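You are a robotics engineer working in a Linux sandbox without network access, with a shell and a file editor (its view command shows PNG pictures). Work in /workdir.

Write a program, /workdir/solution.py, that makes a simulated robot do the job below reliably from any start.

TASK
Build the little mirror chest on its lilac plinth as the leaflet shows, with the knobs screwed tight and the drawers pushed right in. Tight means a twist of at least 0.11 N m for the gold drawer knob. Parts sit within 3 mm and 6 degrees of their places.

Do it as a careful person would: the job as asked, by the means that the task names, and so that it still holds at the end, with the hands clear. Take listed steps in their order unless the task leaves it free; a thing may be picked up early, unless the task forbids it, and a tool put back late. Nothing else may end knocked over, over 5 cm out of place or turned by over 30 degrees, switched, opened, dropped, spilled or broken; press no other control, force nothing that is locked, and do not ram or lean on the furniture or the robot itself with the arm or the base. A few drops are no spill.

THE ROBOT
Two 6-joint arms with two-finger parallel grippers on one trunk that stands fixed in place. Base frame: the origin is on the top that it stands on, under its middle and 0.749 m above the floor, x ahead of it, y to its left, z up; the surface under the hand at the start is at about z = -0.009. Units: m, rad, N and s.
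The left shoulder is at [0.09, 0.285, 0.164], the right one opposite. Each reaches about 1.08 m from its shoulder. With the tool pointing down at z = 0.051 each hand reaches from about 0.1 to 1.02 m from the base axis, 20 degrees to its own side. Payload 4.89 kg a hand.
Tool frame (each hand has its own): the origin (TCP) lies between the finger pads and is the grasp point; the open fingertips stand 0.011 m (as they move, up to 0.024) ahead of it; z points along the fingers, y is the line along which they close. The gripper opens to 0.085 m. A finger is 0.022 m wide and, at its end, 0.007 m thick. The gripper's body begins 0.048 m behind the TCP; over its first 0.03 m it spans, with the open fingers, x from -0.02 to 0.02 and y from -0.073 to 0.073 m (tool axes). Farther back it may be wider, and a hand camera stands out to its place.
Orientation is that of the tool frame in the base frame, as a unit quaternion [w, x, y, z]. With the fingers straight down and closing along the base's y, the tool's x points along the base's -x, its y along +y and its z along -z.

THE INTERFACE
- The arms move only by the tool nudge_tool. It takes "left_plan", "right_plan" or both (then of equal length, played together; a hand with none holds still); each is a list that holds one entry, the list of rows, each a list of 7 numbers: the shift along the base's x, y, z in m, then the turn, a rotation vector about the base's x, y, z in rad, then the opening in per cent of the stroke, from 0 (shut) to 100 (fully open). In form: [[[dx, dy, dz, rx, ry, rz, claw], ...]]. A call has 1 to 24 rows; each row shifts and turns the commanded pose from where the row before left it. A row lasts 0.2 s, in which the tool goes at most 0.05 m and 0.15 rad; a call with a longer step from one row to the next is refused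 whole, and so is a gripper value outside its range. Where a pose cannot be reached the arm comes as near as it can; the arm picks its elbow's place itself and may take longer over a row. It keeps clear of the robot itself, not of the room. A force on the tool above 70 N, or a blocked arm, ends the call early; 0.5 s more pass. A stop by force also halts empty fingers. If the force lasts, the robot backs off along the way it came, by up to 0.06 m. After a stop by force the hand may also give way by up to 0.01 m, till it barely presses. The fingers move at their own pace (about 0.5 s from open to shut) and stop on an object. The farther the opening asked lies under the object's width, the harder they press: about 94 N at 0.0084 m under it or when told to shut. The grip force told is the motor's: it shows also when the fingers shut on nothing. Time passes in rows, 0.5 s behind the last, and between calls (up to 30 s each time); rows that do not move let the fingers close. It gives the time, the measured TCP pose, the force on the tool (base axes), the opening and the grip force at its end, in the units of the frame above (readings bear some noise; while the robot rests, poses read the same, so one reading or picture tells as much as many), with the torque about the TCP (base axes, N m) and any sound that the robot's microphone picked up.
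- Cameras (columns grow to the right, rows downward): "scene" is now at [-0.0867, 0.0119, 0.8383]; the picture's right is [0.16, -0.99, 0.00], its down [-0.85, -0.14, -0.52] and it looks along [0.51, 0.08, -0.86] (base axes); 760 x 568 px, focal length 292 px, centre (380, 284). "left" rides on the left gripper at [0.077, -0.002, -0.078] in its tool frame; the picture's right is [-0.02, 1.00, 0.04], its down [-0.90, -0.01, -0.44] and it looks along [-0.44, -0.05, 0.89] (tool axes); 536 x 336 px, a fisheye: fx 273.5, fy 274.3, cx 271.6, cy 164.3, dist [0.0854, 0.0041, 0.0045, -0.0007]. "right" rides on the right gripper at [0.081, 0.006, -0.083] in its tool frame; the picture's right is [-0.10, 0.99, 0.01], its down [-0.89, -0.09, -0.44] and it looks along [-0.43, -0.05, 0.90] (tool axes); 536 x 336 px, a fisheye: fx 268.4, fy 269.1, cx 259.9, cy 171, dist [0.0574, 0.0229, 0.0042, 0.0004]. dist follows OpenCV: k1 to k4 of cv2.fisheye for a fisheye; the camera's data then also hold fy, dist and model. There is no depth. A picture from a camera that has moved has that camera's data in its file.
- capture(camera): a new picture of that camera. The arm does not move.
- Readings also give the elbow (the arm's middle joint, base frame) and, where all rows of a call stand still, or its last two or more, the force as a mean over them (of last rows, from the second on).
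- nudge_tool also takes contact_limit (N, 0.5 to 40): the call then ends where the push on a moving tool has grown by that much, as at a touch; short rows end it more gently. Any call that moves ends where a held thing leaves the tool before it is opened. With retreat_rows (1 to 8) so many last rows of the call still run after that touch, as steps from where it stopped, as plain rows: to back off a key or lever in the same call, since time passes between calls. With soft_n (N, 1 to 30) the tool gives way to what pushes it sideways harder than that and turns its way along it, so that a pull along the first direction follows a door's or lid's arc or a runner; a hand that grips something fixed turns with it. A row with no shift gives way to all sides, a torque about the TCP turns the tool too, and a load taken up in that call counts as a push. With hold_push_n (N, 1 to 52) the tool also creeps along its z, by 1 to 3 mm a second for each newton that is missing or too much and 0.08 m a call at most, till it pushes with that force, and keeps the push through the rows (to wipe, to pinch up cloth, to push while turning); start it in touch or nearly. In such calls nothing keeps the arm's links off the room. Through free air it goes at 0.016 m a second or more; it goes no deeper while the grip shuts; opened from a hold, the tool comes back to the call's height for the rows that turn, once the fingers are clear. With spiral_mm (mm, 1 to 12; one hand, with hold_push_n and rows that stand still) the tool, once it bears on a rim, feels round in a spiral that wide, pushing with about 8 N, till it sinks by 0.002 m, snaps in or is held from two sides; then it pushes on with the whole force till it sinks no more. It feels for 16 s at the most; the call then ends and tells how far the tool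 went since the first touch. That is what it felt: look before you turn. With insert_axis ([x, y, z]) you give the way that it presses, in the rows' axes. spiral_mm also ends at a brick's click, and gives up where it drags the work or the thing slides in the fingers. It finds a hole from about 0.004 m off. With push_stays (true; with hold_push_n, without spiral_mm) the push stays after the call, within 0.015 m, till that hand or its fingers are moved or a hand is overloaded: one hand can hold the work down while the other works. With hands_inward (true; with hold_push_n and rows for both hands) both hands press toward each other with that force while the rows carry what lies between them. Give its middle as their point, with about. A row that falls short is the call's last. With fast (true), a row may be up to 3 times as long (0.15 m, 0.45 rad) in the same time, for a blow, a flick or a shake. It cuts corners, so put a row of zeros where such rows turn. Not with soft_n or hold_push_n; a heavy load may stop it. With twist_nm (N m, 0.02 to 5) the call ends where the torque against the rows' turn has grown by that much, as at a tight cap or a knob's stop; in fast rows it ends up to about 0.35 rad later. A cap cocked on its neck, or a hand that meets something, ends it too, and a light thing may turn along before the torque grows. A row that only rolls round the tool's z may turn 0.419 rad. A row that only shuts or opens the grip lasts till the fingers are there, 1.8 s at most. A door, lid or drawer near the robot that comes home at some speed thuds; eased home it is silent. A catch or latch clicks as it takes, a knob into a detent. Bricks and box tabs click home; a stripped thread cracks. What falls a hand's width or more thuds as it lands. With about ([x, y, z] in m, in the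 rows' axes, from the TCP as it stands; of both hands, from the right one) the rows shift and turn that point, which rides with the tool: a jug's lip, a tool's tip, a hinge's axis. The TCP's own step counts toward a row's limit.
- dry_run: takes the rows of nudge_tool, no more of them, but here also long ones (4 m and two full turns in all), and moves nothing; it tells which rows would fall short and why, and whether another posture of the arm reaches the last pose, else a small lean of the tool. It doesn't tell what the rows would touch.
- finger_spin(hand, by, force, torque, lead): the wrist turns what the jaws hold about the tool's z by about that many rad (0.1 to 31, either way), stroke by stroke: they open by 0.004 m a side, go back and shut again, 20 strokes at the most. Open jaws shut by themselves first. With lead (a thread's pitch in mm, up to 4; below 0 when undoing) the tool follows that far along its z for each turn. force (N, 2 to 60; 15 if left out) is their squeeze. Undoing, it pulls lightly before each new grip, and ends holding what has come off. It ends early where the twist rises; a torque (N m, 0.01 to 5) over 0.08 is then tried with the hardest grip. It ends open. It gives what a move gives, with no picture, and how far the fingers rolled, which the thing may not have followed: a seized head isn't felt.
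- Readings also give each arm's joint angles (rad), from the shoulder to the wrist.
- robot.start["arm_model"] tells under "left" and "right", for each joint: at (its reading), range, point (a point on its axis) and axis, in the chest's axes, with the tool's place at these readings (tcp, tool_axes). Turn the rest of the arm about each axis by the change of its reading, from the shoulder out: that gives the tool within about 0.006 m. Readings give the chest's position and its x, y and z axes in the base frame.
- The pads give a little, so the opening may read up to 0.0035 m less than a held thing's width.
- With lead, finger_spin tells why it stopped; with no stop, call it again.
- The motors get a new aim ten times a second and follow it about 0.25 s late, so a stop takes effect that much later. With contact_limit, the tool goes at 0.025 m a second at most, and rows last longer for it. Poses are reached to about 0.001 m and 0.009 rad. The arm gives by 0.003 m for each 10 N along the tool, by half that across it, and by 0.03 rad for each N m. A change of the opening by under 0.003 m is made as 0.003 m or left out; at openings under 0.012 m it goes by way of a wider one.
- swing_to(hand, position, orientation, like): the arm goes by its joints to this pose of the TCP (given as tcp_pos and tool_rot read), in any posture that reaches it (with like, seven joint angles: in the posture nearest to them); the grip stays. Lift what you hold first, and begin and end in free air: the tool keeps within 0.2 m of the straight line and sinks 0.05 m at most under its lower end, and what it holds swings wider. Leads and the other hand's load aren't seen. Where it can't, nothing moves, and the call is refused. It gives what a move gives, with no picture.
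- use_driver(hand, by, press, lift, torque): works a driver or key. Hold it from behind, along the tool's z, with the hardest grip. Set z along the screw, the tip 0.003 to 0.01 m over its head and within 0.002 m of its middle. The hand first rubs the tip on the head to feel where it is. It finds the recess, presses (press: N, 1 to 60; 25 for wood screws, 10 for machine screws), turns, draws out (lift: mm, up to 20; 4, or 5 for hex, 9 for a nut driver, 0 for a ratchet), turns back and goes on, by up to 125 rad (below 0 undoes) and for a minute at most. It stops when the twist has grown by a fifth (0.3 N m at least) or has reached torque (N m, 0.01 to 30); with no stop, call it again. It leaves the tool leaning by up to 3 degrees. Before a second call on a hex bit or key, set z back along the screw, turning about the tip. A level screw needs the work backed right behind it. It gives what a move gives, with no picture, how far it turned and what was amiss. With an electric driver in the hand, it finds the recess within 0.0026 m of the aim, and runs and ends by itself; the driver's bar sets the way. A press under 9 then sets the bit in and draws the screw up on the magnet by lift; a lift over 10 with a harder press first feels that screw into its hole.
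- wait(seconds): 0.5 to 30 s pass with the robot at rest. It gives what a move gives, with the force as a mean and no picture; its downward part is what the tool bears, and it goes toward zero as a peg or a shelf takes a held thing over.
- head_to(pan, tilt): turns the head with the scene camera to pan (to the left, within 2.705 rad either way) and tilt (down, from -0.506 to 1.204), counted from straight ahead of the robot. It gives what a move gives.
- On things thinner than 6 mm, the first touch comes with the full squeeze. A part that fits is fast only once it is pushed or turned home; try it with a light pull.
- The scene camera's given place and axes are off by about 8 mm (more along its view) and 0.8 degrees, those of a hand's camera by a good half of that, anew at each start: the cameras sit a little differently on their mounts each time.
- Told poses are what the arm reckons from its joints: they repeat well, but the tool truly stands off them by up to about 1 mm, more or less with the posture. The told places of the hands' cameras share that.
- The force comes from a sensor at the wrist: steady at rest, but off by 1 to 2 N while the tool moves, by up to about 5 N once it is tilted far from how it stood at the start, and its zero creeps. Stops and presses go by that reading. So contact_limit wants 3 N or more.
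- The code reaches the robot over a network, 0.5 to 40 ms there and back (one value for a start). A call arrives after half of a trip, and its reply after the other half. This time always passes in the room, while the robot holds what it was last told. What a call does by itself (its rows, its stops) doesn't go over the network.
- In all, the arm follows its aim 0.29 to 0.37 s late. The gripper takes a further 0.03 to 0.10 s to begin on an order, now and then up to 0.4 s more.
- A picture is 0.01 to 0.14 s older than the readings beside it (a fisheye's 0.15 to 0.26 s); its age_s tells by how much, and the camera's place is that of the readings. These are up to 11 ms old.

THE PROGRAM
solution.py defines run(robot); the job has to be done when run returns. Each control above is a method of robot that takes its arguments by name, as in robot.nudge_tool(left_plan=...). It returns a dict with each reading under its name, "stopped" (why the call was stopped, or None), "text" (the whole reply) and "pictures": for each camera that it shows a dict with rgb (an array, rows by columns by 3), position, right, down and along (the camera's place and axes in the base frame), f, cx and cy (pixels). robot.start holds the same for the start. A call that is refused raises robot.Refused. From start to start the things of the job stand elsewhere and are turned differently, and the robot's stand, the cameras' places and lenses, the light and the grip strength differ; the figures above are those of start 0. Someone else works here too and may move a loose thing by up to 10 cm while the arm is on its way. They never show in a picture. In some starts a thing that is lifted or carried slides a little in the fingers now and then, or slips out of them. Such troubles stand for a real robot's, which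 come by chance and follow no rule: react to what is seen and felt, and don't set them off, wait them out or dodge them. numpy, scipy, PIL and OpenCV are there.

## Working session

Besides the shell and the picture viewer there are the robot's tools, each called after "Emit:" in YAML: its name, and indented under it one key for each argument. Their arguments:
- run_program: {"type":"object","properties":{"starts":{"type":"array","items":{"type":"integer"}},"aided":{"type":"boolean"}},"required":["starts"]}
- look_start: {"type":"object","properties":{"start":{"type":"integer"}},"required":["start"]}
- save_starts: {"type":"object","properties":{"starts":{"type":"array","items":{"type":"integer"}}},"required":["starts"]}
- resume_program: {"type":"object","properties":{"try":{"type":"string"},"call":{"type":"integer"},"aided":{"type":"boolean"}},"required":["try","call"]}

Start 0 reads:
time: 0.0
left_tcp_pos: [0.4702, 0.3741, 0.2594]
left_tool_rot: [0.001, 0.0, 1.0, 0.0]
left_wrist_force: [0.0, 0.0, 0.0]
left_moment: [0.0, 0.0, 0.0]
left_grip_width: 0.0851
left_grip_force: 0.0
left_joint angles: [-0.22, -0.223, 0.0, 1.991, 1.77, 1.571, -0.218]
left_elbow: [-0.0311, 0.393, 0.578]
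right_tcp_pos: [0.6157, -0.1761, 0.3106]
right_tool_rot: [0.0, 0.0, 1.0, 0.0]
right_wrist_force: [0.0, 0.0, 0.0]
right_moment: [0.0, 0.0, 0.0]
right_grip_width: 0.0851
right_grip_force: 0.0
right_joint angles: [0.19, 0.239, 0.0, 1.395, 1.634, 1.571, 0.192]
right_elbow: [0.157, -0.394, 0.5771]
chest position: [-0.0002, -0.0001, 0.1641]
chest axes: [[1.0, 0.0001, 0.0], [-0.0001, 1.0, 0.0], [0.0, 0.0, 1.0]]
head pan, tilt: [0.162, 1.028]
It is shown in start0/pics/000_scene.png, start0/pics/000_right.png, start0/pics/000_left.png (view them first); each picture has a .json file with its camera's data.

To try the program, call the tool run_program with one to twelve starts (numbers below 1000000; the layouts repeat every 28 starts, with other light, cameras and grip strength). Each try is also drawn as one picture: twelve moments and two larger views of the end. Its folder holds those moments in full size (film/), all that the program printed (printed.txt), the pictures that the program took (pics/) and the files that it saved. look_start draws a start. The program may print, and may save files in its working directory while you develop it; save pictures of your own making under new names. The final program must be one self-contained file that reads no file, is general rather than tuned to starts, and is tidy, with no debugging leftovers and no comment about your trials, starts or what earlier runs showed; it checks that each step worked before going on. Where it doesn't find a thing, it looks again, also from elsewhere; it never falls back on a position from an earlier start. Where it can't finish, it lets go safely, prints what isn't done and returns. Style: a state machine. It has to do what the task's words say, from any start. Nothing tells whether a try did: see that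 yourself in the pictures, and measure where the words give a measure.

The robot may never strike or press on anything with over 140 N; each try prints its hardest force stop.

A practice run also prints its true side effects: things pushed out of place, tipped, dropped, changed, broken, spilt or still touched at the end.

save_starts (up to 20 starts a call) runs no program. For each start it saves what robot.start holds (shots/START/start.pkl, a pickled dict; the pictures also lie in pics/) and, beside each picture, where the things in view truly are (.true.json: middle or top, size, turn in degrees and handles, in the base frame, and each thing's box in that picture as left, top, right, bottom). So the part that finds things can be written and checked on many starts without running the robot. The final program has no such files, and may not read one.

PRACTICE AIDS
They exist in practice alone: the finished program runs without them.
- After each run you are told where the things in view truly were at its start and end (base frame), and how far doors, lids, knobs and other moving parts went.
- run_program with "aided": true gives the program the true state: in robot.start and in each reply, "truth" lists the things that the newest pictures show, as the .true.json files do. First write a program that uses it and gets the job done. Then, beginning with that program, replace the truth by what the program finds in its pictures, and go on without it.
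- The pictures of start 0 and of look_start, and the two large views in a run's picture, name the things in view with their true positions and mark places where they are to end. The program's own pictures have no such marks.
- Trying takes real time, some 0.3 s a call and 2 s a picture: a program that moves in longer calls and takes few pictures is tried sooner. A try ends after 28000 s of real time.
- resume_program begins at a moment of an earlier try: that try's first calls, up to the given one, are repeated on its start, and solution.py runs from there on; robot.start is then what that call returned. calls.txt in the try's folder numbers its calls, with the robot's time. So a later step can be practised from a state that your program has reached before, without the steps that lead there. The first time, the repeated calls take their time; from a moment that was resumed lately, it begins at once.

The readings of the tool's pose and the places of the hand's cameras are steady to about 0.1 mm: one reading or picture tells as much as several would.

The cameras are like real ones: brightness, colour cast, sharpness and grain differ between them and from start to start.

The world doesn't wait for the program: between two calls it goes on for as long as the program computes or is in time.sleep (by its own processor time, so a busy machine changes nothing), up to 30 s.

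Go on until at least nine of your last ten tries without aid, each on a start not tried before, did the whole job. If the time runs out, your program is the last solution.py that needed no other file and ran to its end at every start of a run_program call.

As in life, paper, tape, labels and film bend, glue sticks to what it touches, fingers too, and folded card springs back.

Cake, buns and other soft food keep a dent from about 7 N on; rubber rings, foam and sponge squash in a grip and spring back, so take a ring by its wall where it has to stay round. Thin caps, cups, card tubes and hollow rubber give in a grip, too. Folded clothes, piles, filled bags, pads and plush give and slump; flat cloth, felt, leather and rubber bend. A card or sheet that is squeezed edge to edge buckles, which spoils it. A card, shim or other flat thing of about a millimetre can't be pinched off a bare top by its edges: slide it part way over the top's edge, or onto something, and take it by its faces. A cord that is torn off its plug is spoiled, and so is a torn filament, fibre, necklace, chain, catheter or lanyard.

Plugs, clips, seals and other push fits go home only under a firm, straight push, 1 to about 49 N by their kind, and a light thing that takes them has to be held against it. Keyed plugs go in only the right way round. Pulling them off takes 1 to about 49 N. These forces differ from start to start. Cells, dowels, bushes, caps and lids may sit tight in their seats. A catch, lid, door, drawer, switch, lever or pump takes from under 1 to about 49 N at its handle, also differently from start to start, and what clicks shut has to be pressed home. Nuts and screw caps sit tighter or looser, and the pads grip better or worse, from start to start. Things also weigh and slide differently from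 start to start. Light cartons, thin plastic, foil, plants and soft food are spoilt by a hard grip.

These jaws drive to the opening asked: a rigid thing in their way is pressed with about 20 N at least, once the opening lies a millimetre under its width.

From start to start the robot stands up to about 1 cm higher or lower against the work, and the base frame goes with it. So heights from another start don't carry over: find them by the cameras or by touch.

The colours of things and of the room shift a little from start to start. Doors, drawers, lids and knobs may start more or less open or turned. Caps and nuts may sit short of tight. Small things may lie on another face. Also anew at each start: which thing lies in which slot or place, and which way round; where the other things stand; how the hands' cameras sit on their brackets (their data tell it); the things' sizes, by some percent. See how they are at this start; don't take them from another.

```bash
cd /workdir; ls -laR . | head -50; for f in start0/pics/*.json; do echo $f; cat $f; echo; done; nproc; free -g; python3 -c "import cv2, scipy, numpy, sys; print(cv2.__version__, scipy.__version__, numpy.__version__, sys.version)"
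```

```text
.:
total 16
drwxr-xr-x  4 agent agent 4096 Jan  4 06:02 .
drwxr-xr-x 22 root  root  4096 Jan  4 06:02 ..
drwxr-xr-x  2 agent agent 4096 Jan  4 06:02 pics
drwxr-xr-x  3 agent agent 4096 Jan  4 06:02 start0

./pics:
total 8
drwxr-xr-x 2 agent agent 4096 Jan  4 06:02 .
drwxr-xr-x 4 agent agent 4096 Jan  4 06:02 ..

./start0:
total 12
drwxr-xr-x 3 agent agent 4096 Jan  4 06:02 .
drwxr-xr-x 4 agent agent 4096 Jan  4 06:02 ..
drwxr-xr-x 2 agent agent 4096 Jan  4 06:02 pics

./start0/pics:
total 1120
drwxr-xr-x 2 agent agent   4096 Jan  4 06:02 .
drwxr-xr-x 3 agent agent   4096 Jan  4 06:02 ..
-rw-r--r-- 1 agent agent    276 Jan  1  1970 000_left.json
-rw-r--r-- 1 agent agent 251828 Jan  1  1970 000_left.png
-rw-r--r-- 1 agent agent    273 Jan  1  1970 000_right.json
-rw-r--r-- 1 agent agent 236784 Jan  1  1970 000_right.png
-rw-r--r-- 1 agent agent    199 Jan  1  1970 000_scene.json
-rw-r--r-- 1 agent agent 630916 Jan  1  1970 000_scene.png
start0/pics/000_left.json
{"position": [0.3931, 0.3716, 0.3376], "right": [0.0244, 0.9989, -0.0381], "down": [0.8961, -0.0049, 0.4438], "along": [0.4431, -0.0449, -0.8953], "f": 273.5, "cx": 271.6, "cy": 164.3, "fy": 274.3, "dist": [0.0854, 0.0041, 0.0045, -0.0007], "model": "fisheye", "age_s": 0.207}
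start0/pics/000_right.json
{"position": [0.5357, -0.1704, 0.3936], "right": [0.1041, 0.9945, -0.0089], "down": [0.8963, -0.09, 0.4342], "along": [0.4311, -0.0532, -0.9007], "f": 268.4, "cx": 259.9, "cy": 171.0, "fy": 269.1, "dist": [0.0574, 0.0229, 0.0042, 0.0004], "model": "fisheye", "age_s": 0.23}
start0/pics/000_scene.json
{"position": [-0.0867, 0.0119, 0.8383], "right": [0.1612, -0.9869, 0.0], "down": [-0.8452, -0.1381, -0.5163], "along": [0.5095, 0.0832, -0.8564], "f": 291.8, "cx": 380.0, "cy": 284.0, "age_s": 0.044}
2
               total        used        free      shared  buff/cache   available
Mem:               3           0           3           0           0           3
Swap:              0           0           0
4.12.0 1.16.1 2.3.5 3.13.15 (main, Aug  5 2026, 12:25:43) [GCC 15.3.0]
```

View /workdir/start0/pics/000_scene.png

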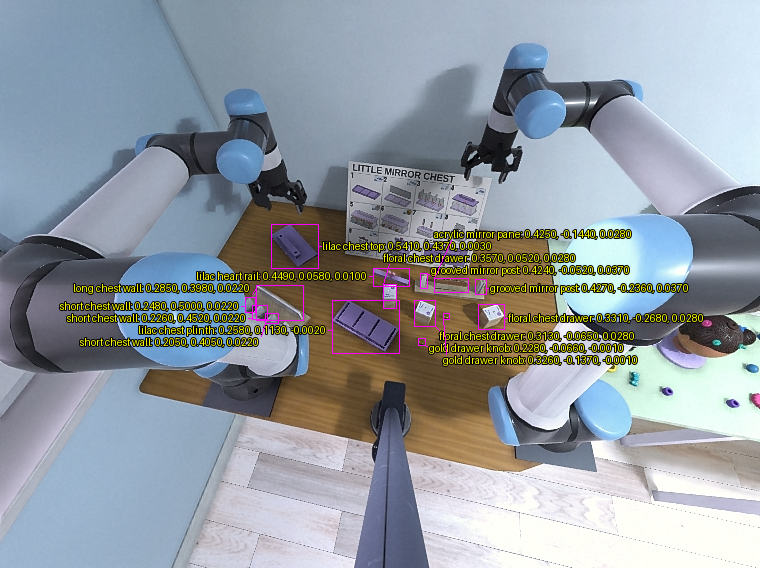

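View /workdir/start0/pics/000_right.png

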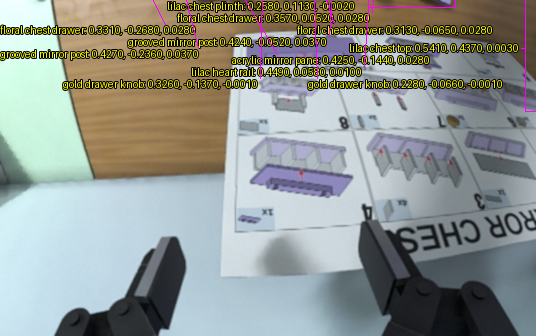

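View /workdir/start0/pics/000_left.png

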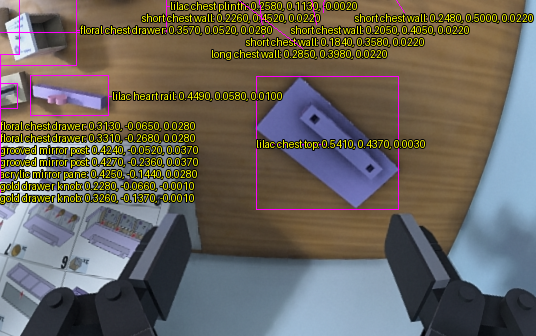

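Emit:
save_starts:
  starts: [0,1,2,3,4,5,6,7,8,9,10,11,12,13,14,15,16,17,18,19]

```text
shots/0: start.pkl, pics/000_scene.true.json, pics/000_right.true.json, pics/000_left.true.json
shots/1: start.pkl, pics/000_scene.true.json, pics/000_right.true.json, pics/000_left.true.json
shots/2: start.pkl, pics/000_scene.true.json, pics/000_right.true.json, pics/000_left.true.json
shots/3: start.pkl, pics/000_scene.true.json, pics/000_right.true.json, pics/000_left.true.json
shots/4: start.pkl, pics/000_scene.true.json, pics/000_right.true.json, pics/000_left.true.json
shots/5: start.pkl, pics/000_scene.true.json, pics/000_right.true.json, pics/000_left.true.json
shots/6: start.pkl, pics/000_scene.true.json, pics/000_right.true.json, pics/000_left.true.json
shots/7: start.pkl, pics/000_scene.true.json, pics/000_right.true.json, pics/000_left.true.json
shots/8: start.pkl, pics/000_scene.true.json, pics/000_right.true.json, pics/000_left.true.json
shots/9: start.pkl, pics/000_scene.true.json, pics/000_right.true.json, pics/000_left.true.json
shots/10: start.pkl, pics/000_scene.true.json, pics/000_right.true.json, pics/000_left.true.json
start 11: the simulator could not run this start; take another
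shots/12: start.pkl, pics/000_scene.true.json, pics/000_right.true.json, pics/000_left.true.json
shots/13: start.pkl, pics/000_scene.true.json, pics/000_right.true.json, pics/000_left.true.json
shots/14: start.pkl, pics/000_scene.true.json, pics/000_right.true.json, pics/000_left.true.json
shots/15: start.pkl, pics/000_scene.true.json, pics/000_right.true.json, pics/000_left.true.json
shots/16: start.pkl, pics/000_scene.true.json, pics/000_right.true.json, pics/000_left.true.json
shots/17: start.pkl, pics/000_scene.true.json, pics/000_right.true.json, pics/000_left.true.json
shots/18: start.pkl, pics/000_scene.true.json, pics/000_right.true.json, pics/000_left.true.json
shots/19: start.pkl, pics/000_scene.true.json, pics/000_right.true.json, pics/000_left.true.json
```

```bash
cd /workdir; ls -R shots | head -40; ls pics | head
```

```text
shots:
0
1
10
12
13
14
15
16
17
18
19
2
3
4
5
6
7
8
9

shots/0:
pics
start.pkl

shots/0/pics:
000_left.json
000_left.png
000_left.true.json
000_right.json
000_right.png
000_right.true.json
000_scene.json
000_scene.png
000_scene.true.json

shots/1:
pics
start.pkl
```

```bash
cd /workdir; python3 -c "
import json,pickle
d=json.load(open('shots/0/pics/000_scene.true.json'))
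print(type(d))
for t in (d if isinstance(d,list) else d.items()): print(t)
s=pickle.load(open('shots/0/start.pkl','rb'))
for k,v in s.items():
    if k!='pictures': print(k,':',v)
print({k:{a:(b.shape if hasattr(b,'shape') else b) for a,b in v.items()} for k,v in s['pictures'].items()})
"
```

```text
<class 'dict'>
('time_s', 0.0)
('things', [{'name': 'lilac chest plinth', 'centre': [0.258, 0.113, -0.002], 'size': [0.194, 0.087, 0.015], 'yaw': 67.0, 'tilt': 0, 'foot_top_z': [-0.009, 0.006], 'box': [332, 300, 399, 353]}, {'name': 'short chest wall', 'centre': [0.248, 0.5, 0.022], 'size': [0.006, 0.065, 0.053], 'yaw': 66.0, 'tilt': 0, 'foot_top_z': [-0.004, 0.048], 'box': [245, 297, 255, 312]}, {'name': 'short chest wall', 'centre': [0.226, 0.452, 0.022], 'size': [0.006, 0.065, 0.053], 'yaw': -113.0, 'tilt': 0, 'foot_top_z': [-0.004, 0.048], 'box': [252, 305, 267, 319]}, {'name': 'short chest wall', 'centre': [0.205, 0.405, 0.022], 'size': [0.006, 0.065, 0.053], 'yaw': 66.0, 'tilt': 0, 'foot_top_z': [-0.004, 0.048], 'box': [265, 313, 278, 323]}, {'name': 'short chest wall', 'centre': [0.184, 0.358, 0.022], 'size': [0.006, 0.065, 0.053], 'yaw': 66.0, 'tilt': 0, 'foot_top_z': [-0.004, 0.048]}, {'name': 'long chest wall', 'centre': [0.285, 0.398, 0.022], 'size': [0.181, 0.006, 0.053], 'yaw': 66.0, 'tilt': 0, 'foot_top_z': [-0.004, 0.048], 'box': [256, 285, 303, 320]}, {'name': 'lilac chest top', 'centre': [0.541, 0.437, 0.003], 'size': [0.194, 0.087, 0.024], 'yaw': 49.0, 'tilt': 0, 'foot_top_z': [-0.009, 0.015], 'box': [271, 224, 318, 268]}, {'name': 'floral chest drawer', 'centre': [0.357, 0.052, 0.028], 'size': [0.05, 0.041, 0.074], 'yaw': 7.0, 'tilt': 0, 'foot_top_z': [-0.009, 0.065], 'box': [383, 284, 396, 308]}, {'name': 'floral chest drawer', 'centre': [0.313, -0.065,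 0.028], 'size': [0.05, 0.041, 0.074], 'yaw': -107.0, 'tilt': 0, 'foot_top_z': [-0.009, 0.065], 'box': [414, 300, 435, 326]}, {'name': 'floral chest drawer', 'centre': [0.331, -0.268, 0.028], 'size': [0.05, 0.041, 0.074], 'yaw': -63.0, 'tilt': 0, 'foot_top_z': [-0.009, 0.065], 'box': [478, 304, 504, 329]}, {'name': 'grooved mirror post', 'centre': [0.424, -0.052, 0.037], 'size': [0.015, 0.015, 0.084], 'yaw': 98.0, 'tilt': 0, 'foot_top_z': [-0.004, 0.079], 'box': [420, 273, 427, 288]}, {'name': 'grooved mirror post', 'centre': [0.427, -0.236, 0.037], 'size': [0.015, 0.015, 0.084], 'yaw': -169.0, 'tilt': 0, 'foot_top_z': [-0.004, 0.079], 'box': [475, 279, 486, 294]}, {'name': 'acrylic mirror pane', 'centre': [0.425, -0.144, 0.028], 'size': [0.099, 0.005, 0.066], 'yaw': -90.0, 'tilt': 0, 'foot_top_z': [-0.004, 0.061], 'box': [434, 278, 468, 292]}, {'name': 'lilac heart rail', 'centre': [0.449, 0.058, 0.01], 'size': [0.129, 0.017, 0.038], 'yaw': -104.0, 'tilt': 0, 'foot_top_z': [-0.009, 0.029], 'box': [373, 268, 409, 286]}, {'name': 'gold drawer knob', 'centre': [0.228, -0.066, -0.001], 'size': [0.019, 0.019, 0.017], 'yaw': -146.0, 'tilt': 0, 'foot_top_z': [-0.009, 0.008], 'box': [418, 338, 425, 345]}, {'name': 'gold drawer knob', 'centre': [0.326, -0.137, -0.001], 'size': [0.019, 0.019, 0.017], 'yaw': -77.0, 'tilt': 0, 'foot_top_z': [-0.009, 0.008], 'box': [443, 313, 449, 319]}])
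stopped : None
text : time: 0.0
left_tcp_pos: [0.4702, 0.3741, 0.2594]
left_tool_rot: [0.001, 0.0, 1.0, 0.0]
left_wrist_force: [0.0, 0.0, 0.0]
left_moment: [0.0, 0.0, 0.0]
left_grip_width: 0.0851
left_grip_force: 0.0
left_joint angles: [-0.22, -0.223, 0.0, 1.991, 1.77, 1.571, -0.218]
left_elbow: [-0.0311, 0.393, 0.578]
right_tcp_pos: [0.6157, -0.1761, 0.3106]
right_tool_rot: [0.0, 0.0, 1.0, 0.0]
right_wrist_force: [0.0, 0.0, 0.0]
right_moment: [0.0, 0.0, 0.0]
right_grip_width: 0.0851
right_grip_force: 0.0
right_joint angles: [0.19, 0.239, 0.0, 1.395, 1.634, 1.571, 0.192]
right_elbow: [0.157, -0.394, 0.5771]
chest position: [-0.0002, -0.0001, 0.1641]
chest axes: [[1.0, 0.0001, 0.0], [-0.0001, 1.0, 0.0], [0.0, 0.0, 1.0]]
head pan, tilt: [0.162, 1.028]
time : 0.0
left_tcp_pos : [0.4702, 0.3741, 0.2594]
left_tool_rot : [0.001, 0.0, 1.0, 0.0]
left_wrist_force : [0.0, 0.0, 0.0]
left_moment : [0.0, 0.0, 0.0]
left_grip_width : 0.0851
left_grip_force : 0.0
left_joint angles : [-0.22, -0.223, 0.0, 1.991, 1.77, 1.571, -0.218]
left_elbow : [-0.0311, 0.393, 0.578]
right_tcp_pos : [0.6157, -0.1761, 0.3106]
right_tool_rot : [0.0, 0.0, 1.0, 0.0]
right_wrist_force : [0.0, 0.0, 0.0]
right_moment : [0.0, 0.0, 0.0]
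right_grip_width : 0.0851
right_grip_force : 0.0
right_joint angles : [0.19, 0.239, 0.0, 1.395, 1.634, 1.571, 0.192]
right_elbow : [0.157, -0.394, 0.5771]
chest position : [-0.0002, -0.0001, 0.1641]
chest axes : [[1.0, 0.0001, 0.0], [-0.0001, 1.0, 0.0], [0.0, 0.0, 1.0]]
head pan, tilt : [0.162, 1.028]
arm_model : {'left': {'at': [-0.21921, -0.22358, 0.0, 1.99212, 1.76959, 1.5701, -0.21852], 'range': [[-2.96706, 2.96706], [-1.65806, 1.95477], [0.0, 0.0], [0.03491, 2.86234], [-1.15192, 4.76475], [-2.96706, 2.96706], [-3.05433, 3.05433]], 'point': [[0.06, 0.42, 0.0], [0.09, 0.2853, 0.0], [0.09, 0.2853, 0.0], [-0.0305, 0.3927, 0.4145], [0.3447, 0.4763, 0.3375], [0.3723, 0.3523, 0.3375], [0.4701, 0.374, 0.2376]], 'axis': [[0.0, 0.0, -1.0], [-0.2175, 0.9761, 0.0], [0.0, 0.0, 0.0], [-0.2175, 0.9761, 0.0], [0.2175, -0.9761, 0.0], [0.9761, 0.2175, 0.0012], [-0.0013, 0.0004, 1.0]], 'slides': [False, False, False, False, False, False, False], 'tcp': [0.4702, 0.374, 0.0956], 'tool_axes': [[-1.0, -0.0007, -0.0013], [-0.0007, 1.0, -0.0004], [0.0013, -0.0004, -1.0]]}, 'right': {'at': [0.19076, 0.23894, 0.0, 1.39382, 1.63276, 1.57062, 0.19129], 'range': [[-2.96706, 2.96706], [-1.65806, 1.95477], [0.0, 0.0], [0.03491, 2.86234], [-1.15192, 4.76475], [-2.96706, 2.96706], [-3.05433, 3.05433]], 'point': [[0.06, -0.42, 0.0], [0.0338, -0.2845, 0.0], [0.0338, -0.2845, 0.0], [0.1574, -0.3941, 0.413], [0.5416, -0.3199, 0.3887], [0.5175, -0.1952, 0.3887], [0.6157, -0.1762, 0.2887]], 'axis': [[0.0, 0.0, 1.0], [-0.1896, 0.9819, 0.0], [0.0, 0.0, 0.0], [-0.1896, 0.9819, 0.0], [0.1896, -0.9819, 0.0], [-0.9819, -0.1896, 0.0], [0.0, 0.0002, -1.0]], 'slides': [False, False, False, False, False, False, False], 'tcp': [0.6157, -0.1762, 0.1466], 'tool_axes': [[-1.0, 0.0006, 0.0], [0.0006, 1.0, 0.0002], [0.0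, 0.0002, -1.0]]}}
{'scene': {'position': (3,), 'right': (3,), 'down': (3,), 'along': (3,), 'f': 291.8, 'cx': 380.0, 'cy': 284.0, 'age_s': 0.044, 'rgb': (568, 760, 3)}, 'right': {'position': (3,), 'right': (3,), 'down': (3,), 'along': (3,), 'f': 268.4, 'cx': 259.9, 'cy': 171.0, 'fy': 269.1, 'dist': (4,), 'model': 'fisheye', 'age_s': 0.23, 'rgb': (336, 536, 3)}, 'left': {'position': (3,), 'right': (3,), 'down': (3,), 'along': (3,), 'f': 273.5, 'cx': 271.6, 'cy': 164.3, 'fy': 274.3, 'dist': (4,), 'model': 'fisheye', 'age_s': 0.207, 'rgb': (336, 536, 3)}}
```

View /workdir/shots/0/pics/000_scene.png

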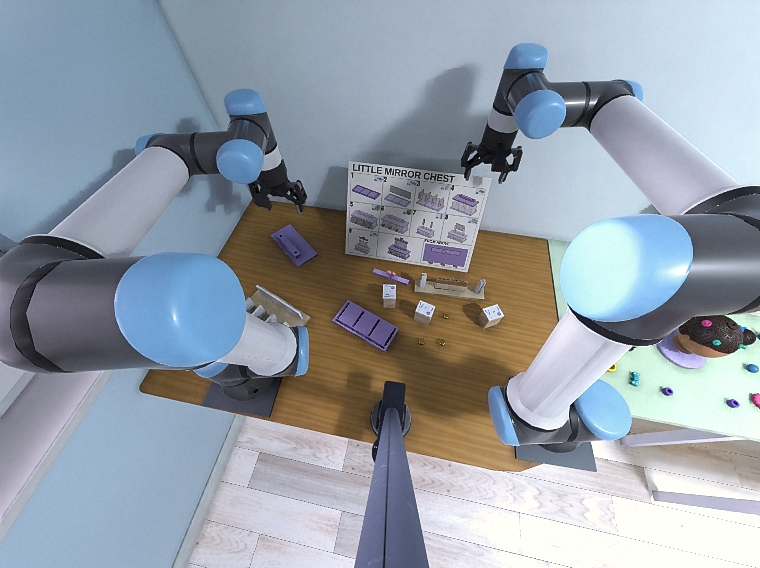

